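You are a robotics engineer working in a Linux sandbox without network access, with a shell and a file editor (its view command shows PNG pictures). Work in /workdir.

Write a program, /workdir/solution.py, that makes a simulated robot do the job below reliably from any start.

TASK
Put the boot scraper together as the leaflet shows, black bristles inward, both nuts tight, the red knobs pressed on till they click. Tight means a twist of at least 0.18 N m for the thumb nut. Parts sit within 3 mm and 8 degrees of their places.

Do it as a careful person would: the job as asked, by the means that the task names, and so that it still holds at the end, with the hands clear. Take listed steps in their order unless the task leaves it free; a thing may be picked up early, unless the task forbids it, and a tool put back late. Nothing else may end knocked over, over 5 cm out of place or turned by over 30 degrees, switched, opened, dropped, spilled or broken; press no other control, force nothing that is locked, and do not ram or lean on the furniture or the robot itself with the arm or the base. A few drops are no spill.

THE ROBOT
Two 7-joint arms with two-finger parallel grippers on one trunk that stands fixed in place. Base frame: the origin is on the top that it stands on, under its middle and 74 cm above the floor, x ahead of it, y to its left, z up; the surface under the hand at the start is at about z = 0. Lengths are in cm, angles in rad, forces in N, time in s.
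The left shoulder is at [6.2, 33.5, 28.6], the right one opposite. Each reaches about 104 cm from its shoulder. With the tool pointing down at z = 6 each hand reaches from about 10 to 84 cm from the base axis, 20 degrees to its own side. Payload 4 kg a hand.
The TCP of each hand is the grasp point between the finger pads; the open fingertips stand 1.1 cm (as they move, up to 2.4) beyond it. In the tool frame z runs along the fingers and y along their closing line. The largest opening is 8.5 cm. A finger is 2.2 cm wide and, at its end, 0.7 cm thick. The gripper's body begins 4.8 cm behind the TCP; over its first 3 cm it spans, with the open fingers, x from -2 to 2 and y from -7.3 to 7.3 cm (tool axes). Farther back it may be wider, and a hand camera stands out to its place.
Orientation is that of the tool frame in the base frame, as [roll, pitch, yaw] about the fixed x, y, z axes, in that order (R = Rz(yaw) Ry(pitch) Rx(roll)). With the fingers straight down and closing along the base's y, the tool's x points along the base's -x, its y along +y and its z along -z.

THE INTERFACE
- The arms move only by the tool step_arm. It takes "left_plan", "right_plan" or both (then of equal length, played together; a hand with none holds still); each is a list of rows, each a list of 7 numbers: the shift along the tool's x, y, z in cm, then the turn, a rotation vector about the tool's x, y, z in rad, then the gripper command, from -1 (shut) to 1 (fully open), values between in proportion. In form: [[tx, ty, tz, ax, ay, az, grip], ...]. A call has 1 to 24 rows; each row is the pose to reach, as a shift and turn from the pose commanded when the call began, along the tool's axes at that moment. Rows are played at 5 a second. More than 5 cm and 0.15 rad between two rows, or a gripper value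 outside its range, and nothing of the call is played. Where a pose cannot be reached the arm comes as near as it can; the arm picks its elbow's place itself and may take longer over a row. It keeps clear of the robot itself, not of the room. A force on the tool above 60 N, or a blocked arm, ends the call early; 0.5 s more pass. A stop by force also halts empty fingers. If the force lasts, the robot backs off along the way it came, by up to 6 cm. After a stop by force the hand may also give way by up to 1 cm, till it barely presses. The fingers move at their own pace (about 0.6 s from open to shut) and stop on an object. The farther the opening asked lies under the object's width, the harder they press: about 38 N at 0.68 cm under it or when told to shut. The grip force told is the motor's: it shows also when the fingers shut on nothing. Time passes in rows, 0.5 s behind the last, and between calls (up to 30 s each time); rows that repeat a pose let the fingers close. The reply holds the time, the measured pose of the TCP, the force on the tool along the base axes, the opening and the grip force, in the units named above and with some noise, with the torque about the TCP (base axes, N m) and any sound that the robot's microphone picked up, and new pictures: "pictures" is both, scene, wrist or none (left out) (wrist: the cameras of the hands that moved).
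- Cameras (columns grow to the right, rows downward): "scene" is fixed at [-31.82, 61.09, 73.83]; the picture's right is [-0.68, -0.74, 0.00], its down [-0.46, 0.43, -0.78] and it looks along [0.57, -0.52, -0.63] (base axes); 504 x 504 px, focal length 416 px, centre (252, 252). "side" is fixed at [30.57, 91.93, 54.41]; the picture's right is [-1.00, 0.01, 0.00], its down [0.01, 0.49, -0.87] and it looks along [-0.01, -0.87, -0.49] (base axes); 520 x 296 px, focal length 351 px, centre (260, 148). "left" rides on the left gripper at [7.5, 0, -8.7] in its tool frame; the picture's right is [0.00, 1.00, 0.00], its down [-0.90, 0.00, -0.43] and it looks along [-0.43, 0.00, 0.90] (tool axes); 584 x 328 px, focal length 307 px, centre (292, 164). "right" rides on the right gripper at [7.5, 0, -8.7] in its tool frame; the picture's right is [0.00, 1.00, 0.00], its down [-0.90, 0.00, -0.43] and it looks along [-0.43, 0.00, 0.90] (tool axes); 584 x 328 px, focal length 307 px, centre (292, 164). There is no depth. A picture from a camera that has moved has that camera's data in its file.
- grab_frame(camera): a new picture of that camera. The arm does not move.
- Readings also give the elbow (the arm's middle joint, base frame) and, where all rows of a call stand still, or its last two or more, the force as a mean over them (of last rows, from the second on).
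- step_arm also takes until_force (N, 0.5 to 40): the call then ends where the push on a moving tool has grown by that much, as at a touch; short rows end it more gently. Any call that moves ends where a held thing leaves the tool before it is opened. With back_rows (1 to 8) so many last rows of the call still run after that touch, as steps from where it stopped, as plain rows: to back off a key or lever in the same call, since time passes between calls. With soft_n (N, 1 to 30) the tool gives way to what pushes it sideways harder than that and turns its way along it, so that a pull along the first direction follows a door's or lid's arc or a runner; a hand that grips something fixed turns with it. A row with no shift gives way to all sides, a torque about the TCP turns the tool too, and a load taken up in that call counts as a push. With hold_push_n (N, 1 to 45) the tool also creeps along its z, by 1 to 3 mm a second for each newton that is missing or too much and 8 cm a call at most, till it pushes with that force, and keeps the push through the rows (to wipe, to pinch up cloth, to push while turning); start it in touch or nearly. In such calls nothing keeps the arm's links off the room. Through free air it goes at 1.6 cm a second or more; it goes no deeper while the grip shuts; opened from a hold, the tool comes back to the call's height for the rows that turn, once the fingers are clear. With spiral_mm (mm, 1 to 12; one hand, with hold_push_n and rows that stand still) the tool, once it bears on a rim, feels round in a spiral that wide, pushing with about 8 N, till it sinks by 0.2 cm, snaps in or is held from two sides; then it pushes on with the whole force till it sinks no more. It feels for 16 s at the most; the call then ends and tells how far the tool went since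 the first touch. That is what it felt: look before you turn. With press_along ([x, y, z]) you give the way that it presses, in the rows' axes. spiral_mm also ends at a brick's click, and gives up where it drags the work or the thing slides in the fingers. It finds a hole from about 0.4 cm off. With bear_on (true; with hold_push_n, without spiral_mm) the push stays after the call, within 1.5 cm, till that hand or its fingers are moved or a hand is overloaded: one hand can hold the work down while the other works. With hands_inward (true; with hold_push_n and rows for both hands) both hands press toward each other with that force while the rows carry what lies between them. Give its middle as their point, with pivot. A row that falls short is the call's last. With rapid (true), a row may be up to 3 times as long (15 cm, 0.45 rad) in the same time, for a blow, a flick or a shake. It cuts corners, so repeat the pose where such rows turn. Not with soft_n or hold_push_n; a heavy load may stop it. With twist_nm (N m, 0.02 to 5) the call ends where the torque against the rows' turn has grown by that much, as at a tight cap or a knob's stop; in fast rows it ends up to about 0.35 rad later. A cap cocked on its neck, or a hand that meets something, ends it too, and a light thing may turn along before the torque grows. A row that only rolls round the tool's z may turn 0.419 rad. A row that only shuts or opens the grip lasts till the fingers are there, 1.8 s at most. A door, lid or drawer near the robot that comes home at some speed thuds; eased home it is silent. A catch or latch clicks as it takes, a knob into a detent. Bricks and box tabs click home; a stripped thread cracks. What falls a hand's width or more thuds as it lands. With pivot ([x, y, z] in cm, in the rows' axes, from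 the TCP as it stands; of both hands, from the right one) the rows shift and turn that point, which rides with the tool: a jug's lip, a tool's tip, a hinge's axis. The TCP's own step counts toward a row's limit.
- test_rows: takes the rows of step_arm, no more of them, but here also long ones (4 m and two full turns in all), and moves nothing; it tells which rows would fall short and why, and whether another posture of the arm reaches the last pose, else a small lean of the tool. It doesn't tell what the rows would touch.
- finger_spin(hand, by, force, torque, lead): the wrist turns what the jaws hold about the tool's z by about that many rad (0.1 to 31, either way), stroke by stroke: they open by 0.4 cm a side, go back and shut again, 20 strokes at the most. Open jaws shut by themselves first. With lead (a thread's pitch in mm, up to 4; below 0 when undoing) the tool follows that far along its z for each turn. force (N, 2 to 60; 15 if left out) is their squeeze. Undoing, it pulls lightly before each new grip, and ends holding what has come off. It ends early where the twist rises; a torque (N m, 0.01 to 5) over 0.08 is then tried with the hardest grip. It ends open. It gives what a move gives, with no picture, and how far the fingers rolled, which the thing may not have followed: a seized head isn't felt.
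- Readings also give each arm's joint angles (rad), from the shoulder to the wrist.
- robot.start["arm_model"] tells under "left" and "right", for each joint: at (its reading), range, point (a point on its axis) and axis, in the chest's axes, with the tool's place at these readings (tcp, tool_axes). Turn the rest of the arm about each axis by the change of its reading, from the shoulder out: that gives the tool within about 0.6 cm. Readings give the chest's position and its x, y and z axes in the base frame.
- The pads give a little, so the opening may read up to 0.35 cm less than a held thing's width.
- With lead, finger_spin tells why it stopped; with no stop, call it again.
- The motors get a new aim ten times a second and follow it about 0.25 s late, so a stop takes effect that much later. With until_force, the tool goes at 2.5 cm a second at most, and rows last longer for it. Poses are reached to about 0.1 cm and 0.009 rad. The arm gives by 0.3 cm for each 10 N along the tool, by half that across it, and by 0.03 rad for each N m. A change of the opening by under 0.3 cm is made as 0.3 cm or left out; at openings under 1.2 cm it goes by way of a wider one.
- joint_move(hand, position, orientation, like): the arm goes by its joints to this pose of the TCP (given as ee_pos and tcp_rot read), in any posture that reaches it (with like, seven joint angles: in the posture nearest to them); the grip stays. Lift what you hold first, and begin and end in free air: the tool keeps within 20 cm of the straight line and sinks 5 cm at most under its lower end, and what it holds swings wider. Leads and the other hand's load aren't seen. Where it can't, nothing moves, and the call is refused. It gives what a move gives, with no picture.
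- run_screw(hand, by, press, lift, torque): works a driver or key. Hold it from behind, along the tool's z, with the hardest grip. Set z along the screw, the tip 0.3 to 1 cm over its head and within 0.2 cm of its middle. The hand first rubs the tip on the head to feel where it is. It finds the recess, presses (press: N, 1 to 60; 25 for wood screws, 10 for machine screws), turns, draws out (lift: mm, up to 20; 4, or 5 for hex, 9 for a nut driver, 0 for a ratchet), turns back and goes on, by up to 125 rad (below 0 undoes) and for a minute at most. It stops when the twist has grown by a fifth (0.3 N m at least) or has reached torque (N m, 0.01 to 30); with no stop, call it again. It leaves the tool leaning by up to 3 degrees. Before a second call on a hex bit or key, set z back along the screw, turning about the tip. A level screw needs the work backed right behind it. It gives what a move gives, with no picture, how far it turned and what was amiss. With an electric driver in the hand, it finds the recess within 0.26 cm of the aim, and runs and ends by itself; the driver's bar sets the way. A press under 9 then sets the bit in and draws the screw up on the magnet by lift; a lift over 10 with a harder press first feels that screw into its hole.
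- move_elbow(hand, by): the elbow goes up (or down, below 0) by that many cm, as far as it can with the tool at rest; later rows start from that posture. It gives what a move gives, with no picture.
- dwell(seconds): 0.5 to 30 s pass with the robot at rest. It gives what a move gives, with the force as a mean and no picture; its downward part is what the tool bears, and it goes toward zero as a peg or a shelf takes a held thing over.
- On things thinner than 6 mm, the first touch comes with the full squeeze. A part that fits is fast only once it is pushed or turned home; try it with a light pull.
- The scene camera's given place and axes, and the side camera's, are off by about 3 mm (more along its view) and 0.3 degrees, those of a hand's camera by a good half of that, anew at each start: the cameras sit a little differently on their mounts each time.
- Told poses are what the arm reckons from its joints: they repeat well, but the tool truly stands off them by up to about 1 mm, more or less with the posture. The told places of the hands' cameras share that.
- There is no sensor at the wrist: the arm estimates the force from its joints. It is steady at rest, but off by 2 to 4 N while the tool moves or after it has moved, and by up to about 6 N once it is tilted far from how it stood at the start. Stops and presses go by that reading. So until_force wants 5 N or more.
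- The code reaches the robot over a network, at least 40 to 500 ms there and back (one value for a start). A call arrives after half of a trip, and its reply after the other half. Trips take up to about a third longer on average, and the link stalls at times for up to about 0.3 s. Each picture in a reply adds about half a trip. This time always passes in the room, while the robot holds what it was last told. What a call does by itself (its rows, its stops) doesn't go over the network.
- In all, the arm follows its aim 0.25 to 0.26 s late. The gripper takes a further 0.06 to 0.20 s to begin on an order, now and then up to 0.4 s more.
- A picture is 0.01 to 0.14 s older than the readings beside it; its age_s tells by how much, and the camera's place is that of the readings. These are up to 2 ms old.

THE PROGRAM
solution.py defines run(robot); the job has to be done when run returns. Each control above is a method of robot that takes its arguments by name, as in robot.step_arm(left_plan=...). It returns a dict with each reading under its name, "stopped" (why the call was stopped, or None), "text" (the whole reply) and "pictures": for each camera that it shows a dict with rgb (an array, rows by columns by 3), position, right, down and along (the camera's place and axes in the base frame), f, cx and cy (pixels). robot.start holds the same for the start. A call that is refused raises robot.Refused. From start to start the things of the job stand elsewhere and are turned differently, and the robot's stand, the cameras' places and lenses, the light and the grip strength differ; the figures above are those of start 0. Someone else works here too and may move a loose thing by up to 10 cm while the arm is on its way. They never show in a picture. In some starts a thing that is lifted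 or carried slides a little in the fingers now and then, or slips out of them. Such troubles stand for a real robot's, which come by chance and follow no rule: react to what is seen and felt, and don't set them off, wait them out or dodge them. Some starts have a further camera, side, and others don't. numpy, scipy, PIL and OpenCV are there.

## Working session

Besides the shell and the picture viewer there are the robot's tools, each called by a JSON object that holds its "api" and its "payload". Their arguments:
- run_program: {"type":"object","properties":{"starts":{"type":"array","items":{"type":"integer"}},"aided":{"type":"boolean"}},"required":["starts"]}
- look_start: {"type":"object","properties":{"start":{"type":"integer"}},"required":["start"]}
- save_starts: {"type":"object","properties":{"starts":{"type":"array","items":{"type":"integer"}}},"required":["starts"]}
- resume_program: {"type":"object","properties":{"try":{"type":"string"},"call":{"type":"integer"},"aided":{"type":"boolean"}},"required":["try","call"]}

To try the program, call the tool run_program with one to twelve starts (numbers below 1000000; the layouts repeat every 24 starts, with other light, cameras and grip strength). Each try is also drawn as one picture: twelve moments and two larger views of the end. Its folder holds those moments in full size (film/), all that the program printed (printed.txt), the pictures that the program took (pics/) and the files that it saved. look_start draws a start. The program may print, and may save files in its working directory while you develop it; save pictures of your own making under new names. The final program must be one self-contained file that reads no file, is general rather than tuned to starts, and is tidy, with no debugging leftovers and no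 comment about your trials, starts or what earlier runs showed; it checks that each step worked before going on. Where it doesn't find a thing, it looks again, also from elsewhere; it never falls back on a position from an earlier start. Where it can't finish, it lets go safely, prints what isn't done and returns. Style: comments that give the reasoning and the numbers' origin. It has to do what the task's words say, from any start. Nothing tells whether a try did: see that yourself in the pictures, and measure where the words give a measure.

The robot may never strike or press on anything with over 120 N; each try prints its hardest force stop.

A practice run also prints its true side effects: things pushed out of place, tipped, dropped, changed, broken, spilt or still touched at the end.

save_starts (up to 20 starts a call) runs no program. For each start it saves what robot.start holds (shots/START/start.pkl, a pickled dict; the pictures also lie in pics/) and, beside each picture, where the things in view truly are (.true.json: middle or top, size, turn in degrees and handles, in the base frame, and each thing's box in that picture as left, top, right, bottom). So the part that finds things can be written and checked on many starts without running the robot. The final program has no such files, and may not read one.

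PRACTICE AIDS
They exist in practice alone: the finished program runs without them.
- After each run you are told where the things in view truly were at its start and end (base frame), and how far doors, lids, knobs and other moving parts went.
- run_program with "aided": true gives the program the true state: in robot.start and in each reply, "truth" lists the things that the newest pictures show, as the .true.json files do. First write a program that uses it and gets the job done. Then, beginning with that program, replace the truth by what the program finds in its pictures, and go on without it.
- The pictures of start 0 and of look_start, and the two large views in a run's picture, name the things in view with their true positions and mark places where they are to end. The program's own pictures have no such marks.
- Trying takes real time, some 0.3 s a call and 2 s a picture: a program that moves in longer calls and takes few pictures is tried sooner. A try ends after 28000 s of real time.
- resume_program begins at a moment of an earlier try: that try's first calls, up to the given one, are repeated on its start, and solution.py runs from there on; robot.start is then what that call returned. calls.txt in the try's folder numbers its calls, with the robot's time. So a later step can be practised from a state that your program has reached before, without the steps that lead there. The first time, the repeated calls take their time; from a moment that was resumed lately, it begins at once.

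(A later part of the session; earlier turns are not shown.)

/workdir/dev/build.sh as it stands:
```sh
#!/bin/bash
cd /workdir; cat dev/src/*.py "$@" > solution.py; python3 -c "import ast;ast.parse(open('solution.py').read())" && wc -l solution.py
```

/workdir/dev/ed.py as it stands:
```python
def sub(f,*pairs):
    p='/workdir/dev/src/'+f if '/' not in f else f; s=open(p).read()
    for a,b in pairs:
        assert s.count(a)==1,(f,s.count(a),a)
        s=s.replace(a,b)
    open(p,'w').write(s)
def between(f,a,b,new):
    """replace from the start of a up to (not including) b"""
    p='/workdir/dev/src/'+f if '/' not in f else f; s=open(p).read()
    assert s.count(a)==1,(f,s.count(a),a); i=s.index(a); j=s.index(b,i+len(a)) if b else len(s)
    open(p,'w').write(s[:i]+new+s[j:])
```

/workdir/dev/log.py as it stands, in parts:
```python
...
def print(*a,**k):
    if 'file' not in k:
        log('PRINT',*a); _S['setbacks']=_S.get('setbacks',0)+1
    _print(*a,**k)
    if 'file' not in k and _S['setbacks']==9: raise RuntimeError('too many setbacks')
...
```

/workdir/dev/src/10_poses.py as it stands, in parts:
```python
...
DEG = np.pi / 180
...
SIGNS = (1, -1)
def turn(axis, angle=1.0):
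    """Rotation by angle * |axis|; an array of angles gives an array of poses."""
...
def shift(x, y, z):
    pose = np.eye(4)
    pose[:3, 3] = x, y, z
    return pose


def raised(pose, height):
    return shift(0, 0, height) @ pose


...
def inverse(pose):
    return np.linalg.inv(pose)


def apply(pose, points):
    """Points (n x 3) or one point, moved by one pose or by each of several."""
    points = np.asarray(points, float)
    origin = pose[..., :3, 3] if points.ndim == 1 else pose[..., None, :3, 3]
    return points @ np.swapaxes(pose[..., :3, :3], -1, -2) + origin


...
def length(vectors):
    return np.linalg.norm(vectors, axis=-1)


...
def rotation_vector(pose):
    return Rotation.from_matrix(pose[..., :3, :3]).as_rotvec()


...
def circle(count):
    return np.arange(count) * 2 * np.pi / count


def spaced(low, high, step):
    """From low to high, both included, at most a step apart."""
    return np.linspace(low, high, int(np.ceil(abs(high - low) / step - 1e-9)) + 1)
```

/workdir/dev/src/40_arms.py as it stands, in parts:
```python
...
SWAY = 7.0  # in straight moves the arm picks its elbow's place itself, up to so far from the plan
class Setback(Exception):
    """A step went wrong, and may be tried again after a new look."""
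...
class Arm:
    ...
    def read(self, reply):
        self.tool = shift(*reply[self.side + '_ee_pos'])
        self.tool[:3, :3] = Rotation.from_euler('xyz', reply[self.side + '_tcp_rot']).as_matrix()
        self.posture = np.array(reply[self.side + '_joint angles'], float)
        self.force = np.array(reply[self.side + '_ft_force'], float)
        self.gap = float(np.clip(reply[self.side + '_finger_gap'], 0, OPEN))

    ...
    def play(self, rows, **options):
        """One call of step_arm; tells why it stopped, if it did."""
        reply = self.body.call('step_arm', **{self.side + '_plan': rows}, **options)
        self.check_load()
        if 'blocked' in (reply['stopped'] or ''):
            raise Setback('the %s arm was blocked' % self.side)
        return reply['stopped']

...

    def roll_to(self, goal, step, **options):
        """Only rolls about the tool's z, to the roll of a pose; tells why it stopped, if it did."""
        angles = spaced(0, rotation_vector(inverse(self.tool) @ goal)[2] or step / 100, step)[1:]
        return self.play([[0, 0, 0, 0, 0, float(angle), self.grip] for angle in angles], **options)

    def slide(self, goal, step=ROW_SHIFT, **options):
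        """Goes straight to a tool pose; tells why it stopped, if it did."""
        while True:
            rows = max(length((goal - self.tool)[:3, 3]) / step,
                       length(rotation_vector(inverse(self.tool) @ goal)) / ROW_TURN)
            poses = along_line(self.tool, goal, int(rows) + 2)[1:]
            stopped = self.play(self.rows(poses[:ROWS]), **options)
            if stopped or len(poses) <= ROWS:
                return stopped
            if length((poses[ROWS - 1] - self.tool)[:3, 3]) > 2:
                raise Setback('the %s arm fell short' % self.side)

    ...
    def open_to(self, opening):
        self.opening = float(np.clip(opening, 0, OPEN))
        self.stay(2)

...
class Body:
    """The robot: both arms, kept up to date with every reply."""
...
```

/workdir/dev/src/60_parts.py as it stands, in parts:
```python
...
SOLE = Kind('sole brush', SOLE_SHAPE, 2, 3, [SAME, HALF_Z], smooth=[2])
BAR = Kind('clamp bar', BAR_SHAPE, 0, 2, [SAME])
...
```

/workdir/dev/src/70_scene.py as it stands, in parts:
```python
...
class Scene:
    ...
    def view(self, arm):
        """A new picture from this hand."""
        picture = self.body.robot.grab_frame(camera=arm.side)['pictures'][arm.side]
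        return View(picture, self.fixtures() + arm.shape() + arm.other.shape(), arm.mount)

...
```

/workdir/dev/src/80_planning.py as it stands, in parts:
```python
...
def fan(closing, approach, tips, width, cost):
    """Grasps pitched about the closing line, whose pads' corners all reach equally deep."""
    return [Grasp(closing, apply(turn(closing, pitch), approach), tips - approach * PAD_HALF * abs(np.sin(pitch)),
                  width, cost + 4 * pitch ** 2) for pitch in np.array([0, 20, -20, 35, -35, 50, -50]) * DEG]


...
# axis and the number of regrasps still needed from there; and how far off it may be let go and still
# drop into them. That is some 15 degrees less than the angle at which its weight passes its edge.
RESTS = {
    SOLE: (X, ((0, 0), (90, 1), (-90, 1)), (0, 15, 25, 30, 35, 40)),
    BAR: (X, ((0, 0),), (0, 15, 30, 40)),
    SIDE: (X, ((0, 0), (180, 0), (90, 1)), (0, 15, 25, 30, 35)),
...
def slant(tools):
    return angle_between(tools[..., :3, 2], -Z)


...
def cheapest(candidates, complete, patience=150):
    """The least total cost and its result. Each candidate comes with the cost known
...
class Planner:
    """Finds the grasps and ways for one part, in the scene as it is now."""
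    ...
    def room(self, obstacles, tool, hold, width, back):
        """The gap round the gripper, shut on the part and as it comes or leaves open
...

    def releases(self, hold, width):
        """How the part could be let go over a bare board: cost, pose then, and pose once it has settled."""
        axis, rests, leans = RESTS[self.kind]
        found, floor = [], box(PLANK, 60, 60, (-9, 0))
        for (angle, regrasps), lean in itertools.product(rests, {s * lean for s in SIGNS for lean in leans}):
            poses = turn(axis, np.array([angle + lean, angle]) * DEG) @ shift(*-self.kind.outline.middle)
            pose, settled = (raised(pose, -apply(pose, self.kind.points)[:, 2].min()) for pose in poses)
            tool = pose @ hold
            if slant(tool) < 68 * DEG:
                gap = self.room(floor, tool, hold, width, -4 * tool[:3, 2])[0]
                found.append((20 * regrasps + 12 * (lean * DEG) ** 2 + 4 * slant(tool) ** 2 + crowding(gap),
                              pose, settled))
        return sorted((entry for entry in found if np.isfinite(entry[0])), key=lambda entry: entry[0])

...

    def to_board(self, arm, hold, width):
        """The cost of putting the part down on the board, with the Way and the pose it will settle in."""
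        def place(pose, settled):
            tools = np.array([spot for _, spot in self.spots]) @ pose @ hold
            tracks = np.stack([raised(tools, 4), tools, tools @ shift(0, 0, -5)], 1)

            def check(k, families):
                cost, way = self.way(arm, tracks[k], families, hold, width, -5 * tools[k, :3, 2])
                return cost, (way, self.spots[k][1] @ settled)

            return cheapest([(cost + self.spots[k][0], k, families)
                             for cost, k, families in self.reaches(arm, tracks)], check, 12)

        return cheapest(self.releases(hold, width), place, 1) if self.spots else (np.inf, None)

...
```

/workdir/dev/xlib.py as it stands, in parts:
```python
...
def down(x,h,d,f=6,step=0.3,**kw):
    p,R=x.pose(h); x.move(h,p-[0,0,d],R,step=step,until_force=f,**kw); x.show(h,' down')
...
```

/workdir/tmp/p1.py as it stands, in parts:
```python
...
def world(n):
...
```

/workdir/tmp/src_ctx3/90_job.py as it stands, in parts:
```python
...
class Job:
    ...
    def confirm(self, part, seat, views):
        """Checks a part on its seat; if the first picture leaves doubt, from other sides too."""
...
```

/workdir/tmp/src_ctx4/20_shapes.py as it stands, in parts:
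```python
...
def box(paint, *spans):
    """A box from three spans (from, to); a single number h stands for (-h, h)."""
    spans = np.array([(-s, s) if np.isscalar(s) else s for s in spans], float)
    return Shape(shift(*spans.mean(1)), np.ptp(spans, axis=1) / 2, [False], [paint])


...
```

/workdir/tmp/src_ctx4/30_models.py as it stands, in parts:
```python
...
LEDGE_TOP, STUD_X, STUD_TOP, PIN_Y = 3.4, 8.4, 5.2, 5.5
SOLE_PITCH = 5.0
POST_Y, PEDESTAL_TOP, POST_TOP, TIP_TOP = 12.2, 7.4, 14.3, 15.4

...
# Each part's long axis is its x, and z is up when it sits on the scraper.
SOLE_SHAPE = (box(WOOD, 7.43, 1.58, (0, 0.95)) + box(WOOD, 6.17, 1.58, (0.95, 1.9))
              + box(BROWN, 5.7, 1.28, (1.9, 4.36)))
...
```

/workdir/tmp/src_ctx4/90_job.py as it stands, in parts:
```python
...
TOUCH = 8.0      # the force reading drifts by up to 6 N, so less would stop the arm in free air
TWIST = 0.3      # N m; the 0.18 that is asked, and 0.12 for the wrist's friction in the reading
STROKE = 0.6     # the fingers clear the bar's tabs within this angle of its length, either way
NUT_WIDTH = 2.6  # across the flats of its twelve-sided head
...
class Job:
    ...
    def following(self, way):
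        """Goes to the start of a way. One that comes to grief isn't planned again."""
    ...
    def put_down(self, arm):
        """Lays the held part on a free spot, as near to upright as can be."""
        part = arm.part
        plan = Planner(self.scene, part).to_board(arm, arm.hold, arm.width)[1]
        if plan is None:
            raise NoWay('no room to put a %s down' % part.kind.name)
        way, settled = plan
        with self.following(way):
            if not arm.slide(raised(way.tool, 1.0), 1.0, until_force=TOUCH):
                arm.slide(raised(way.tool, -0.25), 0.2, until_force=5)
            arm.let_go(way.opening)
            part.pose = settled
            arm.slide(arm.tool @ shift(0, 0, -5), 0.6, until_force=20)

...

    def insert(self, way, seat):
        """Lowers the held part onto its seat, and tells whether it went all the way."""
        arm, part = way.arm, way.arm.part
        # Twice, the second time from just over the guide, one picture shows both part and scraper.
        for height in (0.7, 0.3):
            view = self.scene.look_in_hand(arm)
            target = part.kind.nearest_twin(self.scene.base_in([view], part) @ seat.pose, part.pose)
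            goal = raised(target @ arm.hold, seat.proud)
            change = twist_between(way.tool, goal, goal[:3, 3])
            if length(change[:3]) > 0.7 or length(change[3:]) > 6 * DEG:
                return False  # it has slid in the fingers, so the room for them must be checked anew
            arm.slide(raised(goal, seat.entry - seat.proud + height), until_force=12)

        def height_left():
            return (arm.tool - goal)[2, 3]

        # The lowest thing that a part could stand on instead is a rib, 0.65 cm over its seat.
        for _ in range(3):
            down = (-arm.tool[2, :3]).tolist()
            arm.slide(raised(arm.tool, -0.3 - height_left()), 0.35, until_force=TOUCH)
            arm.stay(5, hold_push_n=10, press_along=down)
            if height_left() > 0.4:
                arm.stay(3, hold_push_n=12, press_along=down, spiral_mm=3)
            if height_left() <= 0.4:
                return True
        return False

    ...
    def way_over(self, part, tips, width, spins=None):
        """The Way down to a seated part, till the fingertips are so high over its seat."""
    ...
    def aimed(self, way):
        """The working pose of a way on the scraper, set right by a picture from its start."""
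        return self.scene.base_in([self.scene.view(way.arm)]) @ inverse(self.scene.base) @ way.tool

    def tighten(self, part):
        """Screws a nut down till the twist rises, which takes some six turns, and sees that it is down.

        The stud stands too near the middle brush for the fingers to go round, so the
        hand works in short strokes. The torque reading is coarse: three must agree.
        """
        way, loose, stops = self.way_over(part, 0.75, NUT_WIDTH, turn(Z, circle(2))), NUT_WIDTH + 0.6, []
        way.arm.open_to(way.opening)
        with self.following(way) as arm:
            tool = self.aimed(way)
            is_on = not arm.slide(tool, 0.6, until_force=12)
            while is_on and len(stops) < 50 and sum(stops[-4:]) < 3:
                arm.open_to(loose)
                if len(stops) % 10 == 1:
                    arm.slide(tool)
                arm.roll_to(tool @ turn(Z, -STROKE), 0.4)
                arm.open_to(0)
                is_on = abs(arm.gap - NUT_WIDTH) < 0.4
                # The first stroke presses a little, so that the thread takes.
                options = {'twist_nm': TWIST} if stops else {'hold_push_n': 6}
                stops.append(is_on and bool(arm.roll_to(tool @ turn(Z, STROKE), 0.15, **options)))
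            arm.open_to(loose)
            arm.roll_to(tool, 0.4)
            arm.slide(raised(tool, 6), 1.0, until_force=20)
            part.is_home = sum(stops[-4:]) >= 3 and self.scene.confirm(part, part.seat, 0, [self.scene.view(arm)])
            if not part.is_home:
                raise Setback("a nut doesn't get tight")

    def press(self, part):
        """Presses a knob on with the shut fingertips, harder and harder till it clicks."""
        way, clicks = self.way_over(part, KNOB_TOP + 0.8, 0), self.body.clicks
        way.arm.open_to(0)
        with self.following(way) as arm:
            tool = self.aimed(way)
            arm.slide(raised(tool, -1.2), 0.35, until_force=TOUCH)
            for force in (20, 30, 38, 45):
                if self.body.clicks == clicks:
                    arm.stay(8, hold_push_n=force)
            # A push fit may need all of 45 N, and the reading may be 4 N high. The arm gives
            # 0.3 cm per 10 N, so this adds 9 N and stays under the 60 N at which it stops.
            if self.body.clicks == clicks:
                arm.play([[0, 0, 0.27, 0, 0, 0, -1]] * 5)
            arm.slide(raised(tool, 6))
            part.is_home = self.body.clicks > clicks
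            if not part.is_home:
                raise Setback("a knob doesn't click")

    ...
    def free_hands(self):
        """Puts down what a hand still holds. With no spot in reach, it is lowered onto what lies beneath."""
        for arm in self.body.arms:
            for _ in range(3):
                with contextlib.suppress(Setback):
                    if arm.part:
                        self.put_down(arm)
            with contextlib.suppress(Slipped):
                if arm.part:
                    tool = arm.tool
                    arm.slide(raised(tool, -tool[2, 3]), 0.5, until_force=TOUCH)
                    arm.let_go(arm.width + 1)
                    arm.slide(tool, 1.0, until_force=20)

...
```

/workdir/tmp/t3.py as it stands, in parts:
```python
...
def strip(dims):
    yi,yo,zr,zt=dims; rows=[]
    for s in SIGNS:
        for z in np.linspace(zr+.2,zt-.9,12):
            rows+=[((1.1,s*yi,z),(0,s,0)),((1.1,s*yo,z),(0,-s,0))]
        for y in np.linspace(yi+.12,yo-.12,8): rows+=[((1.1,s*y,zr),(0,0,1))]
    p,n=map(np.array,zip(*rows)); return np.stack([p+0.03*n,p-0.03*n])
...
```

```bash
cd /workdir; tail -20 runs/017_start1/calls.txt | head -6; cat > dev/e31.py <<'E'

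def run(robot):
    body=Body(robot); arm=body.arms[1]
    def show(t,r=None):
        r=body.reply; ex=[l for l in r['text'].split('\n') if not l.startswith(('left_','right_','chest','time')) and 'joints allow' not in l and l.strip()]
        print(t,r['time'],np.round(arm.posture,2).tolist(),r['right_elbow'],np.round(arm.tool[:3,3],2).tolist(),' | '.join(ex)[:100])
    arm.opening=3.2
    show('start'); tool=arm.tool.copy()
    for i in range(10):
        arm.open_to(3.2)
        arm.roll_to(tool@turn(Z,-0.6),0.15); show('back')
        arm.open_to(0)
        arm.roll_to(tool@turn(Z,0.6),0.15,twist_nm=0.3); show('fwd')
E
dev/build.sh dev/e31.py
```

```text
386 679.6 s grab_frame
387 681.9 s step_arm
388 683.0 s step_arm
389 684.2 s step_arm
390 685.6 s step_arm
391 687.8 s step_arm
2174 solution.py
```

{"api": "resume_program", "payload": {"try": "016_start1", "call": 387}}

```text
start 1: the program ran to its end; ended at 755 s after 40 calls; force stops 0; side effects: scraper nut is still touched; picture: runs/018_start1/film.png
truly, at the start (base frame, cm): sole brush middle [56.7, 12.8, 3.4], turned -108.0 degrees; sole brush middle [81.5, 12.3, 3.4], turned 51.0 degrees; sole brush middle [70.7, 4.3, 3.4], turned 3.0 degrees; clamp bar middle [78.0, -10.0, 3.5], turned 180.0 degrees; clamp bar middle [78.0, -15.5, 3.5], turned 0.0 degrees; side brush middle [23.0, -0.9, 2.9], turned -178.0 degrees; side brush middle [13.5, -0.2, 2.9], turned 90.0 degrees; side brush middle [13.1, -22.3, 2.4], turned 88.0 degrees; side brush middle [11.3, -11.1, 2.9], turned -79.0 degrees; thumb nut middle [31.2, 7.8, 2.1], turned 166.0 degrees; red knob middle [19.9, 9.2, 2.3], turned -7.0 degrees; thumb nut middle [12.9, 12.1, 2.0], turned -171.0 degrees; red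 knob middle [9.4, 16.7, 1.1], turned -131.0 degrees; boot scraper base middle [51.0, -4.0, 8.3], turned 180.0 degrees; boot scraper board middle [51.0, -4.0, 1.0], turned 180.0 degrees; boot scraper leaflet middle [51.0, -31.3, 13.3], turned 180.0 degrees
truly, at the end (base frame, cm): sole brush middle [51.0, -3.9, 4.6], turned 180.0 degrees; sole brush middle [46.0, -4.0, 4.6], turned 0.0 degrees; sole brush middle [55.9, -4.0, 4.6], turned 0.0 degrees; clamp bar middle [51.0, 3.9, 4.9], turned -180.0 degrees; clamp bar middle [50.9, -11.9, 4.9], turned 0.0 degrees; side brush middle [23.0, -0.9, 2.9], turned -178.0 degrees; side brush middle [13.5, -0.2, 2.9], turned 90.0 degrees; side brush middle [13.1, -22.4, 2.4], turned 88.0 degrees; side brush middle [11.3, -11.1, 2.9], turned -79.0 degrees; thumb nut middle [31.2, 7.8, 2.1], turned 166.0 degrees; red knob middle [19.9, 9.2, 2.3], turned -7.0 degrees; thumb nut middle [51.0, -12.4, 4.9], turned 166.0 degrees; red knob middle [9.4, 16.7, 1.1], turned -131.0 degrees; boot scraper base middle [51.0, -4.0, 8.3], turned 180.0 degrees; boot scraper board middle [51.0, -4.0, 1.0], turned 180.0 degrees; boot scraper leaflet middle [51.0, -31.3, 13.3], turned 180.0 degrees
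start 681.9 [0.44, 0.72, 0.01, 1.66, -0.0, 0.78, 1.15] [31.39, -21.81, 60.22] [50.84, -12.39, 6.68] 
back 684.4 [0.32, 0.73, -0.17, 1.65, 0.16, 0.78, 1.61] [32.69, -24.62, 60.0] [50.94, -12.41, 6.7] 
fwd 688.2 [0.51, 0.72, 0.14, 1.66, -0.13, 0.78, 0.66] [30.51, -19.89, 60.2] [51.03, -12.4, 6.71] 
back 692.0 [0.3, 0.73, -0.2, 1.65, 0.2, 0.79, 1.57] [33.0, -25.11, 59.91] [50.91, -12.4, 6.68] 
fwd 695.6 [0.5, 0.72, 0.12, 1.66, -0.12, 0.78, 0.65] [30.62, -20.11, 60.2] [51.06, -12.37, 6.7] 
back 699.4 [0.3, 0.74, -0.22, 1.64, 0.22, 0.79, 1.56] [33.11, -25.32, 59.89] [50.93, -12.38, 6.72] 
fwd 703.2 [0.49, 0.72, 0.1, 1.66, -0.1, 0.77, 0.64] [30.7, -20.39, 60.3] [51.05, -12.33, 6.71] 
back 707.0 [0.28, 0.74, -0.24, 1.65, 0.22, 0.79, 1.55] [33.2, -25.7, 59.79] [50.93, -12.45, 6.73] 
fwd 710.6 [0.49, 0.72, 0.1, 1.66, -0.09, 0.77, 0.62] [30.7, -20.5, 60.29] [51.0, -12.39, 6.72] 
back 714.6 [0.27, 0.74, -0.24, 1.65, 0.23, 0.79, 1.55] [33.28, -25.9, 59.81] [50.9, -12.41, 6.7] 
fwd 719.0 [0.48, 0.72, 0.09, 1.66, -0.09, 0.77, 0.61] [30.82, -20.52, 60.3] [51.0, -12.38, 6.72] 
back 722.4 [0.29, 0.74, -0.23, 1.65, 0.22, 0.79, 1.56] [33.2, -25.5, 59.8] [50.98, -12.44, 6.7] 
fwd 726.0 [0.47, 0.72, 0.08, 1.66, -0.07, 0.77, 0.61] [30.9, -20.8, 60.19] [51.04, -12.34, 6.69] 
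back 729.3 [0.28, 0.74, -0.24, 1.65, 0.23, 0.78, 1.55] [33.2, -25.8, 59.89] [50.93, -12.39, 6.74] 
fwd 732.9 [0.49, 0.72, 0.09, 1.66, -0.08, 0.78, 0.61] [30.8, -20.5, 60.23] [51.03, -12.41, 6.69] 
back 736.5 [0.28, 0.74, -0.23, 1.65, 0.22, 0.78, 1.57] [33.1, -25.69, 59.9] [50.89, -12.4, 6.68] 
fwd 740.3 [0.48, 0.72, 0.08, 1.65, -0.08, 0.78, 0.61] [30.9, -20.71, 60.21] [51.04, -12.38, 6.68] 
back 743.9 [0.28, 0.74, -0.23, 1.64, 0.22, 0.79, 1.56] [33.31, -25.71, 59.79] [50.94, -12.41, 6.74] 
fwd 747.6 [0.47, 0.72, 0.08, 1.66, -0.07, 0.77, 0.61] [30.9, -20.78, 60.18] [51.04, -12.37, 6.66] 
back 751.2 [0.28, 0.74, -0.24, 1.65, 0.23, 0.78, 1.55] [33.19, -25.78, 59.9] [50.86, -12.43, 6.68] 
fwd 754.6 [0.49, 0.72, 0.1, 1.66, -0.09, 0.78, 0.61] [30.71, -20.4, 60.2] [51.03, -12.39, 6.65]
```

```bash
cd /workdir; rm -rf tmp/src_ctx5; cp -r dev/src tmp/src_ctx5; cat > tmp/ed1.py <<'E'
exec(open('/workdir/dev/ed.py').read())
between('90_job.py','    def tighten(self, part):','    def press(self, part):','''    def tighten(self, part):
        """Screws a nut down till the twist rises, which takes some six turns, and sees that it is down.

        The stud stands too near the middle brush for the fingers to go round, so the
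        hand works in short strokes. The torque reading is coarse: three must agree.
        """
        way, loose, stops = self.way_over(part, 0.75, NUT_WIDTH, turn(Z, circle(2))), NUT_WIDTH + 0.6, []
        way.arm.open_to(way.opening)
        with self.following(way) as arm:
            tool = self.aimed(way)
            is_on, elbow = not arm.slide(tool, 0.6, until_force=12), arm.elbow
            while is_on and len(stops) < 50 and sum(stops[-4:]) < 3 and length(arm.elbow - elbow) < SWAY:
                arm.open_to(loose)
                if len(stops) % 10 == 1:
                    arm.slide(tool)
                arm.roll_to(tool @ turn(Z, -STROKE))
                arm.open_to(0)
                is_on = abs(arm.gap - NUT_WIDTH) < 0.4
                # The first stroke presses a little, so that the thread takes.
                options = {'twist_nm': TWIST} if stops else {'hold_push_n': 6}
                stops.append(is_on and bool(arm.roll_to(tool @ turn(Z, STROKE), **options)))
            arm.open_to(loose)
            arm.roll_to(tool)
            arm.slide(raised(tool, 6), 1.0, until_force=20)
            part.is_home = sum(stops[-4:]) >= 3 and self.scene.confirm(part, part.seat, 0, [self.scene.view(arm)])
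            if not part.is_home:
                raise Setback("a nut doesn't get tight")

''')
between('40_arms.py','    def roll_to(self','    def slide(self','''    def roll_to(self, goal, **options):
        """Only rolls about the tool's z, to the roll of a pose; tells why it stopped, if it did.
        The elbow swings along, the more so the faster; at one pace both ways it doesn't wander off."""
        angles = spaced(0, rotation_vector(inverse(self.tool) @ goal)[2] or 0.001, 0.15)[1:]
        return self.play([[0, 0, 0, 0, 0, float(angle), self.grip] for angle in angles], **options)

''')
sub('40_arms.py',("""        if 'blocked' in (reply['stopped'] or ''):
            raise Setback('the %s arm was blocked' % self.side)""","""        if 'blocked' in (reply['stopped'] or ''):
            raise Setback('the %s arm was blocked' % self.side)"""))
E
python3 tmp/ed1.py; grep -h "stopped\|blocked" runs/016_start*/log.txt | sed 's/.*gap [0-9.]* //' | sed 's/[0-9.]\+/N/g' | sort | uniq -c | sort -rn | head -30
```

```text
     75 stopped in row N (left hand): the force on the tool changed by as much as was asked; the commanded pose now lies on the row's line, as far along as the tool got
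     30 stopped in row N (left hand): the torque grew by the amount asked; the commanded pose is now the measured one
     22 stopped in row N (right hand): the force on the tool changed by as much as was asked; the commanded pose now lies on the row's line, as far along as the tool got
      5 the right upper arm leant on something, up to N N | hardest press of base, trunk or arm so far: N N | stops so far: N | stopped in row N (right hand): the arm was blocked (upper arm on something outside); the commanded pose is now the measured one
      4 the left tool went since the first touch: [-N, N, -N] | stopped in row N (left hand): it sank and bears again, or is held from two sides; the commanded pose is now the measured one
      4 stopped in row N (left hand): the held thing left the tool; the commanded pose is now the measured one
      4 hardest press of base, trunk or arm so far: N N | stops so far: N | stopped in row N (right hand): the torque grew by the amount asked; the commanded pose is now the measured one
      4 hardest press of base, trunk or arm so far: N N | stops so far: N | stopped in row N (right hand): the force on the tool changed by as much as was asked; the commanded pose now lies on the row's line, as far along as the tool got
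      3 the right upper arm leant on something, up to N N | hardest press of base, trunk or arm so far: N N | stops so far: N | stopped in row N (right hand): the torque grew by the amount asked; the commanded pose is now the measured one
      2 stopped in row N (right hand): the held thing left the tool; the commanded pose is now the measured one
      2 heard: thud | stopped (left hand): the held thing left the tool; the commanded pose is now the measured one
      1 the right upper arm leant on something, up to N N | hardest press of base, trunk or arm so far: N N | stops so far: N | stopped in row N (right hand): the arm was blocked; the commanded pose is now the measured one
      1 the right tool went since the first touch: [N, -N, -N] | stopped in row N (right hand): it sank and bears again, or is held from two sides; the commanded pose is now the measured one
      1 the right tool went since the first touch: [-N, -N, -N] | hardest press of base, trunk or arm so far: N N | stops so far: N | stopped in row N (right hand): it sank and bears again, or is held from two sides; the commanded pose is now the measured one
      1 stopped (left hand): the held thing left the tool; the commanded pose is now the measured one
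```

```bash
cd /workdir; cat dev/lib.py | head -80; cat tmp/s1.py; cat tmp/p1.py
```

```text
import glob,pickle,json,sys,types,numpy as np
from PIL import Image,ImageDraw
np.set_printoptions(precision=3,suppress=True,linewidth=200)
for _f in sorted(glob.glob('/workdir/dev/src/*.py')): exec(compile(open(_f).read(),_f,'exec'))
def start(s): return pickle.load(open(f'/workdir/shots/{s}/start.pkl','rb'))
def truths(s):
    T={}
    for f in sorted(glob.glob(f'/workdir/shots/{s}/pics/*.true.json')):
        for t in json.load(open(f))['things']: T[(t['name'],tuple(t['centre']))]=t
    return list(T.values())
def true_base(T):
    l=[t for t in T if 'leaflet' in t['name']][0]
    R=turn(Z,(l['yaw']+90)*DEG); c=np.array(l['centre'])-27.3*R[:3,0]
    return shift(c[0],c[1],0)@R
TK={'sole brush':(SOLE_SHAPE,90,(0,0,2.2)),'clamp bar':(BAR_SHAPE,0,(0,.45,1.5)),'side brush':(SIDE_SHAPE,-90,(0,1.3,0)),'thumb nut':(NUT_SHAPE,0,(0,0,.8)),'red knob':(KNOB_SHAPE,0,(0,0,1.05))}
def true_pose(t):
    _,a,c=TK[t['name']]
    return shift(*t['centre'])@turn(Z,(t['yaw']+a)*DEG)@shift(*-np.array(c))
def tool_pose(d,h):
    T=shift(*d[h+'_ee_pos']); T[:3,:3]=Rotation.from_euler('xyz',d[h+'_tcp_rot']).as_matrix(); return T
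def stack(ims,out,cols=1):
    rows=[ims[i:i+cols] for i in range(0,len(ims),cols)]
    W=max(sum(i.width for i in r) for r in rows); H=sum(max(i.height for i in r) for r in rows)
    M=Image.new('RGB',(W,H)); y=0
    for r in rows:
        x=0
        for i in r: M.paste(i,(x,y)); x+=i.width
        y+=max(i.height for i in r)
    M.save(out)
def outline(P,shape,s=2,crop=None):
    """picture with the shape's solid boundaries drawn"""
    H,W=P['rgb'].shape[:2]; crop=crop or (0,0,W,H)
    u,v=np.meshgrid((np.arange(int(crop[0]*s),int(crop[2]*s))+.5)/s,(np.arange(int(crop[1]*s),int(crop[3]*s))+.5)/s)
    rays=(np.array(P['along'])+((u-P['cx'])/P['f'])[...,None]*np.array(P['right'])+((v-P['cy'])/P['f'])[...,None]*np.array(P['down'])).reshape(-1,3)
    best=np.full(len(rays),np.inf); idx=np.full(len(rays),-1)
    for k in range(len(shape)):
        e=shape[k:k+1].spans(np.array(P['position'],float),rays)[0][0]; e[e<0]=np.inf; m=e<best; best[m]=e[m]; idx[m]=k
    idx=idx.reshape(u.shape); e=np.zeros(u.shape,bool); e[1:]|=idx[1:]!=idx[:-1]; e[:,1:]|=idx[:,1:]!=idx[:,:-1]
    im=np.array(Image.fromarray(P['rgb']).crop(crop).resize(u.shape[::-1],Image.BICUBIC)); im[e]=(0,255,255)
    return Image.fromarray(im)
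def load(f):
    P=pickle.load(open(f,'rb')); P['name']=f.split('runs/')[-1][:-4]; return P
def static(P,B=None):
    B=P['B'] if B is None else B
    return (TABLE_TOP+BOARD+STATION).at(B)+MAST+COLUMNS
def own(P): return fingers(min(8.5,P['read'][P['side']+'_finger_gap'])).at(tool_pose(P['read'],P['side']))
def show_fit(P,view,items,s=3,pad=14,crop=None):
    """items: (outline,pose,sight)"""
    I=Image.fromarray(P['rgb']).resize((584*s,328*s),Image.BICUBIC); d=ImageDraw.Draw(I); U=[]
    for o,pose,sight in items:
        pts,g,off,dis,sz,sc=o.measure(pose,sight,0.3); uv=view.project(pts)[0]; U.append(uv)
        for p,k,e in zip(uv*s,dis,np.abs(off)/sc): d.ellipse([p[0]-1,p[1]-1,p[0]+1,p[1]+1],fill=(0,255,255) if k>.3 and e<2 else (255,0,255))
    if crop is None:
        u=np.concatenate(U) if U else np.zeros((0,2))
        crop=(*np.clip(u.min(0)-pad,0,[584,328]),*np.clip(u.max(0)+pad,0,[584,328])) if len(u) else (0,0,20,20)
    I=I.crop(tuple(int(c*s) for c in crop)); ImageDraw.Draw(I).text((1,1),P.get('name','')[9:],fill=(255,255,0)); return I
KN={k.name:k for k in KINDS}
class _R: pass
def replay(f,B=None):
    """scene, arm and view of a logged picture"""
    P=load(f); r=_R(); r.start=P['read']; body=Body(r); sc=Scene.__new__(Scene); sc.body=body; sc.base=P['B'] if B is None else B; sc.parts=[]; sc.failures=[]
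    arm=[a for a in body.arms if a.side==P['side']][0]; arm.mount=P['mount']
    for name,pose,seat,held in P['parts']:
        p=Part(KN[name],pose); p.seat=None if seat is None else SEATS[seat]; sc.parts.append(p)
        if held: arm.part=p; arm.hold=P['hold']; arm.width=arm.gap
    return P,sc,arm,View(P,sc.fixtures()+arm.shape()+arm.other.shape(),arm.mount)
def pk(run,n): return glob.glob('/workdir/runs/%s/%03d_*.pkl'%(run,n))[0]
import sys,re,numpy as np,glob
np.set_printoptions(precision=2,suppress=True,linewidth=200)
def arr(s): return np.array(s.split(),float)
for f in sorted(glob.glob('runs/%s_*/log.txt'%sys.argv[1])):
    L=open(f).read().split('\n'); kind=''; print('==',f)
    for i,l in enumerate(L):
        m=re.search(r' take (\w+ \w+) (\w+) slant (\d+)',l)
        if m: kind=m.group(1)+' '+m.group(3)
        m=re.search(r'in hand moved \[(.*?)\] \[(.*?)\] err \[(.*?)\] tilt (\d+)/(\d+)',l)
        if m:
            mv,rot,e=map(arr,m.groups()[:3]); t=int(m.group(4)); t=min(t,180-t) if 'side' in kind else t; dt=abs(t-int(m.group(5)))
            if np.abs(e[:2]).max()>0.17 or abs(e[2])>0.3 or dt>3 or np.abs(mv).max()>0.25 or 'shows False' in L[i-1]:
                print(l[:6],kind,'moved',mv,rot,'err',e,t,m.group(5),'|',L[i-1][15:60])
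import sys,time; sys.path.insert(0,'/workdir/dev')
from lib import *
from fake import Fake
import os
KN={k.name:k for k in KINDS}
def world(n):
    r=Fake(n); body=Body(r); T=truths(n); sc=Scene.__new__(Scene); sc.body=body; sc.base=true_base(T); sc.parts=[]; sc.failures=[]
    for a in body.arms: a.rest=sc.rest_posture(a)
    f='/workdir/tmp/fit_%d.pkl'%n; fits=pickle.load(open(f,'rb')) if os.path.exists(f) else []
    for t in T:
        if t['name'] in KN:
            k=KN[t['name']]; pose=true_pose(t)
            if t['tilt']>2:
                near=[p for nm,p in fits if nm==k.name and length(apply(p,TK[nm][2])-t['centre'])<1.5]
                if near: pose=near[0]
                else: # choose the tilt axis that rests best
                    c=np.array(t['centre']); sup=(TABLE_TOP+BOARD).at(sc.base)
                    pose=max((twisted(pose,np.r_[0,0,0,np.cos(a),np.sin(a),0]*t['tilt']*DEG,c) for a in circle(72)),key=lambda p:sup.clearance(apply(p,k.points)))
            sc.parts.append(Part(k,pose))
    return sc
def desc(g,w,sc):
    return '%s slant %.0f open %.1f cost %.1f'%(w.arm.side[0],slant(w.tool)/DEG,w.opening-g.width,g.cost)
if __name__=='__main__':
  for n in map(int,sys.argv[1:]):
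    sc=world(n); print('start',n,len(sc.parts))
    for seat in SEATS:
        parts=sorted(sc.loose(seat.kind),key=lambda p:-p.pose[2,2])
        if not parts: print('  none',seat.kind.name); continue
        part=parts[0]; line='  %s tilt %.0f:'%(part.kind.name[:6],angle_between(part.pose[:3,2],Z)/DEG); odd=False
        for k in range(5):
            t0=time.time(); pl=Planner(sc,part); r=pl.pick(seat)
            if r:
                g,w=r; c,w2=pl.to_seat(w.arm,g.pose,g.width,seat); line+=' '+desc(g,w,sc)+' > seat %.1f open %.1f (%.1fs)'%(c,w2.opening-g.width,time.time()-t0)
                odd|=c>4.5 or slant(w.tool)>.1 or time.time()-t0>4 or w.opening-g.width<1
                w.arm.posture=w2.posture; w.arm.other.posture=w.arm.other.rest; break
            odd=True; r=pl.pick()
            if not r:
                r=pl.shove()
                if not r: line+=' NO WAY (%.1fs)'%(time.time()-t0); break
                w,pose=r; line+=' shove %s slant %.0f by %s (%.1fs)\n        '%(w.arm.side,slant(w.tool)/DEG,(pose-part.pose)[:3,3],time.time()-t0); part.pose=pose; continue
            g,w=r; c,(w2,settled)=pl.to_board(w.arm,g.pose,g.width)
            lean=angle_between((w2.tool@inverse(g.pose))[:3,2],settled[:3,2])/DEG
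            line+=' '+desc(g,w,sc)+' > board %.1f slant %.0f lean %.0f at %s (%.1fs)\n        '%(c,slant(w2.tool)/DEG,lean,apply(inverse(sc.base),settled[:3,3])[:2].round(),time.time()-t0)
            part.pose=settled
        if odd: print(line)
        part.seat=seat; part.pose=sc.base@seat.pose
```

```bash
cd /workdir; export OMP_NUM_THREADS=1; cat > tmp/q1.py <<'E'
import sys; sys.path.insert(0,'/workdir/tmp'); sys.path.insert(0,'/workdir/dev')
from p1 import *
sc=world(0); part=sc.loose(SOLE)[0]; pl=Planner(sc,part); floor=box(PLANK,60,60,(-9,0))
for depth in (1.5,1.2,1.0,0.8):
  for pitch in (0,2,4):
    g=fan(Z,Y,(-3,depth-1.58,2.18),4.36,0)[pitch]; out=[]
    for lean in (25,28,30,32,34,36):
        best=None
        for s in SIGNS:
            pose=turn(X,s*lean*DEG); pose=raised(pose,-apply(pose,SOLE.points)[:,2].min()); tool=pose@g.pose
            if slant(tool)<80*DEG: best=pl.room(floor,tool,g.pose,g.width,-4*tool[:3,2]),slant(tool)/DEG
        out.append('%.2f/%.1f/%.0f'%(best[0][0],best[0][1]-4.36,best[1]) if best else '-')
    print(depth,pitch,out)
E
python3 tmp/q1.py; grep -n "put_down\|take sole\|examine ->" runs/016_start0/log.txt | cut -c1-170 | sed -n 1,30p
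```

```text
1.5 0 ['-0.28/0.0/65', '-0.15/0.0/62', '-0.05/0.0/60', '0.04/0.0/58', '-0.06/0.6/56', '0.04/0.6/54']
1.5 2 ['-0.34/0.0/67', '-0.11/0.0/64', '-0.02/0.0/62', '0.07/0.0/60', '-0.03/0.6/58', '0.07/0.6/56']
1.5 4 ['-0.62/0.0/70', '-0.30/0.0/67', '-0.09/0.0/66', '0.07/0.0/64', '-0.04/0.6/63', '0.06/0.6/61']
1.2 0 ['-0.16/0.0/65', '-0.01/0.0/62', '0.10/0.0/60', '-0.00/0.6/58', '0.11/0.6/56', '0.21/0.6/54']
1.2 2 ['-0.21/0.0/67', '0.03/0.0/64', '-0.08/0.6/62', '0.03/0.6/60', '0.14/0.6/58', '0.25/0.6/56']
1.2 4 ['-0.49/0.0/70', '-0.16/0.0/67', '0.06/0.0/66', '0.02/0.6/64', '0.13/0.6/63', '0.24/0.6/61']
1.0 0 ['-0.07/0.0/65', '0.09/0.0/62', '-0.01/0.6/60', '0.10/0.6/58', '0.22/0.6/56', '0.32/0.6/54']
1.0 2 ['-0.13/0.0/67', '0.12/0.0/64', '0.02/0.6/62', '0.13/0.6/60', '0.25/0.6/58', '0.32/0.6/56']
1.0 4 ['-0.41/0.0/70', '-0.06/0.0/67', '-0.05/0.6/66', '0.13/0.6/64', '0.24/0.6/63', '0.32/0.6/61']
0.8 0 ['0.01/0.0/65', '-0.04/0.6/62', '0.09/0.6/60', '0.21/0.6/58', '0.32/0.6/56', '0.36/0.9/54']
0.8 2 ['-0.04/0.0/67', '-0.01/0.6/64', '0.12/0.6/62', '0.24/0.6/60', '0.32/0.6/58', '0.39/0.9/56']
0.8 4 ['-0.32/0.0/70', '0.03/0.0/67', '0.05/0.6/66', '0.23/0.6/64', '0.32/0.6/63', '0.38/0.9/61']
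22:  48.5    examine -> sole brush at [-5.8 27.1  3.6] tilt 0 err [-1.13 -0.39  0.19] tilt 0/0 cpu 0.9
23:  48.5 take sole brush left slant 0 open +1.4 hold [-3.    0.    2.97]
38:  65.0 put_down 
39:  65.0    put_down SETBACK no room to put a sole brush down
40:  65.0 put_down 
41:  65.0    put_down SETBACK no room to put a sole brush down
42:  65.0 put_down 
43:  65.0    put_down SETBACK no room to put a sole brush down
67: 110.9    examine -> sole brush at [-7.  35.1  3.4] tilt 1 err [ 0.05 -0.1  -0.  ] tilt 1/0 cpu 0.9
68: 110.9 take sole brush left slant 1 open +1.4 hold [-3.    0.    2.97]
110: 155.9    examine -> sole brush at [-4.2 27.7  3.7] tilt 3 err [0.03 0.03 0.28] tilt 3/0 cpu 0.9
111: 155.9 take sole brush left slant 3 open +1.4 hold [-3.    0.    2.97]
154: 209.9    examine -> sole brush at [-20.3  23.    1.5] tilt 92 err [-0.03 -0.09 -0.11] tilt 92/92 cpu 0.6
155: 209.9 take sole brush left slant 50 open +1.4 hold [-6.47  2.82  2.18]
167: 230.2 put_down 
168: 230.2    put_down SETBACK no clear way for the left arm
171: 230.2 put_down 
178: 246.3    put_down ->  cpu 0.6
215: 304.4    examine -> sole brush at [-28.1  34.2   1.6] tilt 92 err [ 0.02 -0.07  0.01] tilt 92/92 cpu 0.6
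216: 304.4 take sole brush left slant 35 open +1.4 hold [-4.25  3.    2.18]
228: 326.3 put_down 
231: 336.1    put_down SETBACK a sole brush slipped from the fingers
269: 384.2    examine -> sole brush at [-11.6  35.    2.7] tilt 93 err [ 0.1  -0.   -0.14] tilt 93/92 cpu 0.9
270: 384.2 take sole brush left slant 20 open +1.4 hold [-2.25 -3.01  2.18]
282: 407.0 put_down 
290: 433.9    put_down ->  cpu 1.0
296: 439.0    examine -> sole brush at [-8.7 30.   2.8] tilt 90 err [ 0.07 -0.03  0.01] tilt 90/90 cpu 0.8
297: 439.0 take sole brush left slant 20 open +1.4 hold [-3.75  3.01  2.18]
309: 460.9 put_down 
315: 473.7    put_down ->  cpu 0.5
```

```bash
cd /workdir; export OMP_NUM_THREADS=1; cat > tmp/ed2.py <<'E'
exec(open('/workdir/dev/ed.py').read())
sub('80_planning.py',
("(0, 15, 25, 30, 35, 40)),\n    BAR","(0, 15, 25, 30, 34)),\n    BAR"),
("drop into them. That is some 15 degrees less than the angle at which its weight passes its edge.",
 "drop into them. That is less than the angle at which its weight passes its edge, 39 degrees for a sole."),
('''    def releases(self, hold, width):
        """How the part could be let go over a bare board: cost, pose then, and pose once it has settled."""''',
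 '''    def releases(self, hold, width, drop=0.0):
        """How the part could be let go so high over a bare board: cost, pose then, and pose once it has settled."""'''),
("""            pose, settled = (raised(pose, -apply(pose, self.kind.points)[:, 2].min()) for pose in poses)
""","""            pose, settled = (raised(pose, height - apply(pose, self.kind.points)[:, 2].min())
                             for pose, height in zip(poses, (drop, 0)))
"""),
("def to_board(self, arm, hold, width):","def to_board(self, arm, hold, width, drop=0.0):"),
("cheapest(self.releases(hold, width), place, 1)","cheapest(self.releases(hold, width, drop), place, 1)"))
sub('90_job.py',
('''        """Lays the held part on a free spot, as near to upright as can be."""
        part = arm.part
        plan = Planner(self.scene, part).to_board(arm, arm.hold, arm.width)[1]
''','''        """Lays the held part on a free spot, as near to upright as can be. If it has slid
        so that the fingers would reach the board first, it is let go a little higher."""
        part, planner = arm.part, Planner(self.scene, arm.part)
        plan = cheapest([(25 * drop, arm, arm.hold, arm.width, drop) for drop in (0, 0.3, 1.0)], planner.to_board)[1]
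'''),
('''    def insert(self, way, seat):''','''    def tuck_in(self, arm, goal):
        """Leads a sole brush in between the ledges, which leave it 1.2 mm at each end.

        If its far end caught on a ledge, it would just pivot between the pads, unfelt. So the
        near end dips in first, well short of its ledge, and is drawn up to it.
        """
        place, sign = goal @ inverse(arm.hold), np.sign(arm.hold[0, 3])
        end = shift(sign * SOLE_END, 0, 0)
        for back, height, pitch in ((-0.3, 1.3, 4), (-0.3, 0.6, 4), (0.12, 0.6, 4), (0.12, 0.6, 0)):
            pose = shift(sign * back, 0, height) @ end @ turn(Y, sign * pitch * DEG) @ inverse(end)
            arm.slide(place @ pose @ arm.hold, 0.35, until_force=TOUCH)

    def insert(self, way, seat):'''),
("""            arm.slide(raised(goal, seat.entry - seat.proud + height), until_force=12)
""","""            arm.slide(raised(goal, seat.entry - seat.proud + height), until_force=12)
        if part.kind is SOLE:
            self.tuck_in(arm, goal)
"""),
('''        """Puts down what a hand still holds. With no spot in reach, it is lowered onto what lies beneath."""
        for arm in self.body.arms:
''','''        """Puts down what a hand still holds. With no spot in reach, it is lowered onto what lies beneath."""
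        for arm in self.body.arms:
            if not arm.part and arm.gap > arm.opening + 1:  # still shut on a seated part
                arm.open_to(arm.gap + 0.6)
'''))
sub('30_models.py',("SOLE_PITCH = 5.0\n","SOLE_PITCH, SOLE_END = 5.0, 7.43\n"),("box(WOOD, 7.43, 1.58","box(WOOD, SOLE_END, 1.58"))
E
python3 tmp/ed2.py; python3 tmp/s1.py 016 | cut -c1-200
```

```text
== runs/016_start0/log.txt
  65.0 sole brush 0 moved [ 1.72  0.04 -3.19] [ -2.65 -32.45   0.76] err [0.53 0.18 3.25] 35 1 |  ev 1167/1583 edges 0.38 of 925 key 1.8 shows
1257.5 clamp bar 0 moved [ 0.05  0.02 -0.03] [0.37 0.08 0.27] err [ 0.02  0.02 -0.1 ] 1 0 |  ev 2509/2511 edges 0.52 of 1698 key 1.8 show
== runs/016_start1/log.txt
 152.6 sole brush 22 moved [-0.07  0.02  0.02] [ 0.19 -0.94  0.11] err [-0.14  0.09  0.29] 4 0 |  ev 1741/1747 edges 0.77 of 874 key 2.5 shows
 507.5 sole brush 1 moved [0.04 0.   0.05] [-0.05  0.66 -0.17] err [ 0.04 -0.23  0.57] 1 4 |  ev 1716/1727 edges 0.80 of 889 key 1.9 shows
 509.1 sole brush 1 moved [-0.02 -0.01  0.01] [-0.09 -0.22 -0.01] err [ 0.02 -0.2   0.56] 0 4 |  ev 1690/1698 edges 0.77 of 889 key 1.8 shows
 510.8 sole brush 1 moved [0.01 0.   0.  ] [ 0.06 -0.01  0.12] err [-0.01 -0.17  0.51] 0 4 |  ev 1695/1723 edges 0.84 of 890 key 1.8 shows
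 616.3 clamp bar 0 moved [ 0.11 -0.01  0.11] [1.74 0.01 0.81] err [-0.01  0.2   0.41] 2 6 |  ev 2288/2449 edges 0.48 of 1727 key 1.6 show
 622.1 clamp bar 0 moved [-0.15 -0.01  0.53] [-0.98 -5.53 -0.86] err [-0.03  0.01 -0.04] 6 5 |  ev 2679/2963 edges 0.55 of 1728 key 2.0 show
== runs/016_start22/log.txt
 307.1 sole brush 6 moved [0.17 0.01 0.  ] [0.16 0.23 0.11] err [0.22 0.08 0.02] 0 0 |  ev 1412/1528 edges 0.51 of 887 key 1.4 shows
 365.1 sole brush 6 moved [ 0.06 -0.01  0.01] [-0.4  -4.5   0.14] err [-0.15  0.06 -0.56] 3 8 |  ev 1304/1433 edges 0.57 of 859 key 1.2 shows
 367.1 sole brush 6 moved [ 0.67 -0.   -1.63] [ -0.21 -14.38   0.07] err [ 0.51 -0.02  1.09] 14 6 |  ev 1334/1495 edges 0.52 of 866 key 1.3 shows
 368.5 sole brush 6 moved [ 0.03 -0.   -0.  ] [-0.11 -0.07 -0.01] err [ 0.52 -0.02  1.12] 15 6 |  ev 1480/1485 edges 0.81 of 750 key 1.2 shows
 525.9 sole brush 1 moved [-0.03  0.    0.03] [ 0.13  0.21 -0.35] err [0.09 0.   0.45] 1 4 |  ev 1719/1735 edges 0.77 of 881 key 2.0 shows
 571.4 sole brush 20 moved [ 0.02 -0.01 -0.05] [-0.28  0.6  -0.14] err [ 0.25 -0.02  0.11] 1 0 |  ev 1346/1379 edges 0.74 of 707 key 2.5 shows
 615.1 sole brush 0 moved [ 0.69 -0.04 -2.12] [-0.31 13.26  0.09] err [-0.01 -0.06  0.58] 14 18 |  ev 1765/2820 edges 0.25 of 883 key 1.7 shows
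 988.3 sole brush 20 moved [ 0.63 -0.02  1.9 ] [-0.03 -1.95  0.03] err [-0.04  0.24  0.71] 2 1 |  ev 639/1312 edges 0.31 of 888 key 0.6 shows 
1631.9 sole brush 20 moved [ 0.4  -0.02  0.68] [-1.1  -2.14  0.35] err [-0.03 -0.09  0.22] 2 0 |  ev 1300/1823 edges 0.35 of 895 key 1.7 shows
== runs/016_start4/log.txt
 244.8 clamp bar 0 moved [0.02 0.03 0.03] [-0.13  0.18 -0.11] err [-0.13  0.03 -0.13] 1 0 |  ev 2510/2625 edges 0.55 of 1719 key 1.2 show
 657.3 thumb nut 29 moved [-0.05 -0.02 -0.02] [ 0.17  1.04 -0.09] err [0.21 0.04 0.01] 1 0 |  ev 314/316 edges 0.83 of 259 key 1.1 shows T
1336.5 red knob 2 moved [-0.1  -0.01  0.06] [0.4  2.72 0.01] err [ 0.05  0.   -0.11] 4 0 |  ev 401/409 edges 0.71 of 197 key 2.2 shows T
== runs/016_start5/log.txt
 122.2 sole brush 18 moved [0.22 0.01 0.19] [ 0.67 -5.63 -0.78] err [ 0.03 -0.02  0.32] 6 3 |  ev 1389/1796 edges 0.35 of 902 key 1.9 shows
 131.7 sole brush 18 moved [ 0.01 -0.   -0.01] [0.03 1.78 0.01] err [-0.07  0.01  0.54] 2 7 |  ev 1980/1950 edges 0.76 of 944 key 1.9 shows
 133.8 sole brush 18 moved [0.05 0.02 0.01] [0.15 0.12 0.21] err [-0.04  0.07  0.51] 0 5 |  ev 1913/1906 edges 0.78 of 944 key 1.7 shows
== runs/016_start6/log.txt
 348.5 clamp bar 0 moved [-0.02 -0.01 -0.04] [ 0.64 -0.32  0.34] err [-0.01 -0.01 -0.09] 1 0 |  ev 2335/2400 edges 0.51 of 1720 key 1.4 show
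```

```bash
cd /workdir; export OMP_NUM_THREADS=1; awk '$1>=478 && $1<=535' runs/016_start1/log.txt | cut -c1-190
```

```text
 488.9       joint l 0 {'dq': 0.02} [56.07  1.09 20.45] F [ 0.  -0.8 -0.7] Mz 0.24 gap 3.79 
 488.9     view 087_examine
 492.3       joint l 0 {'dq': 0.01} [50.37 -6.33 19.9 ] F [-0.2 -0.8 -0.2] Mz 0.51 gap 3.79 
 492.3     view 088_examine
 492.3    examine -> sole brush at [0.1 5.2 5.7] tilt 1 err [0.01 0.   0.61] tilt 1/4 cpu 0.7
 492.3 take sole brush left slant 1 open +0.9 hold [-3.    0.    2.97]
 494.4       step_ l 2 {} [50.4  -6.37 19.87] F [-0.2 -1.1  0. ] Mz 0.53 gap 4.13 
 497.7       joint l 0 {'dq': 0.04} [55.97 -7.25 13.39] F [-0.2 -0.2  0.2] Mz 0.09 gap 4.13 
 497.7     view 089_take
 500.4       step_ l 2 {'until_force': 12} [56.01 -7.19  8.9 ] F [ 0.3 -1.7  0.7] Mz 0.26 gap 4.13 
 502.0       step_ l 5 {'until_force': 12} [56.03 -7.2   6.45] F [ 0.1 -2.4  0.1] Mz 0.22 gap 4.13 
 503.1       step_ l 2 {} [56.03 -7.21  6.46] F [ 0.1 -2.3  0.5] Mz 0.21 gap 3.19 
 504.1       step_ l 2 {'until_force': 15} [56.1  -7.25  7.43] F [-0.2 -2.1 -2.5] Mz 0.14 gap 3.19 
 507.5       step_ l 9 {'until_force': 15} [56.01 -7.21 14.39] F [-0.1  0.2 -2.6] Mz 0.31 gap 3.19 
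 507.5     view 090_hand
 507.5    hand: ev 1716/1727 edges 0.80 of 889 key 1.9 shows True slid by [-0.06  0.    0.28] [-0.37  1.85 -0.08]
 507.5    in hand moved [0.04 0.   0.05] [-0.05  0.66 -0.17] err [ 0.04 -0.23  0.57] tilt 1/4
 509.1       joint l 0 {'dq': 0.03} [55.89 -6.9   8.6 ] F [-1.9 -1.1 -0.9] Mz 0.2 gap 3.19 
 509.1 insert seat 2 left slant 1 open +0.6
 509.1     view 091_hand
 509.1    hand: ev 1690/1698 edges 0.77 of 889 key 1.8 shows True slid by [-0.07  0.02  0.34] [-0.37  2.15 -0.22]
 509.1    in hand moved [-0.02 -0.01  0.01] [-0.09 -0.22 -0.01] err [ 0.02 -0.2   0.56] tilt 0/4
 509.1    base_in -> [ 0.1  -0.08 -0.14 -0.28  0.13 -0.11] cpu 0.0
 510.8       step_ l 1 {'until_force': 12} [55.97 -7.06  6.97] F [-0.1 -2.   0. ] Mz 0.08 gap 3.19 
 510.8     view 092_hand
 510.8    hand: ev 1695/1723 edges 0.84 of 890 key 1.8 shows True slid by [-0.07 -0.    0.33] [-0.37  1.94 -0.11]
 510.8    in hand moved [0.01 0.   0.  ] [ 0.06 -0.01  0.12] err [-0.01 -0.17  0.51] tilt 0/4
 510.8    base_in -> [ 0.09 -0.08 -0.15 -0.24  0.1  -0.14] cpu 0.0
 512.1       step_ l 1 {'until_force': 12} [56.   -7.09  6.71] F [ 0.  -0.9 -0.4] Mz 0.07 gap 3.19 
 513.9       step_ l 5 {'until_force': 8.0} [55.95 -7.21  5.76] F [-1.2 -1.3  0. ] Mz 0.19 gap 3.19 stopped in row 5 (left hand): the force on the tool changed by as much as was asked; the c
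 515.5       step_ l 5 {'hold_push_n': 10} [56.03 -7.19  5.73] F [-3.7 -0.2 10.5] Mz 0.23 gap 3.19 
 532.3       step_ l 3 {'hold_push_n': 12, 'spiral_mm': 3} [55.94 -6.92  5.67] F [ 2.8 -1.4  2.1] Mz 0.37 gap 3.19 the left tool went since the first touch: [-0.09, 0.26, -0.05]
 532.3    insert -> True off [0.06 0.05 0.24] cpu 0.7
 533.9       step_ l 2 {} [55.93 -6.92  5.65] F [-1.6 -1.1 -2.2] Mz 0.13 gap 3.79 
```

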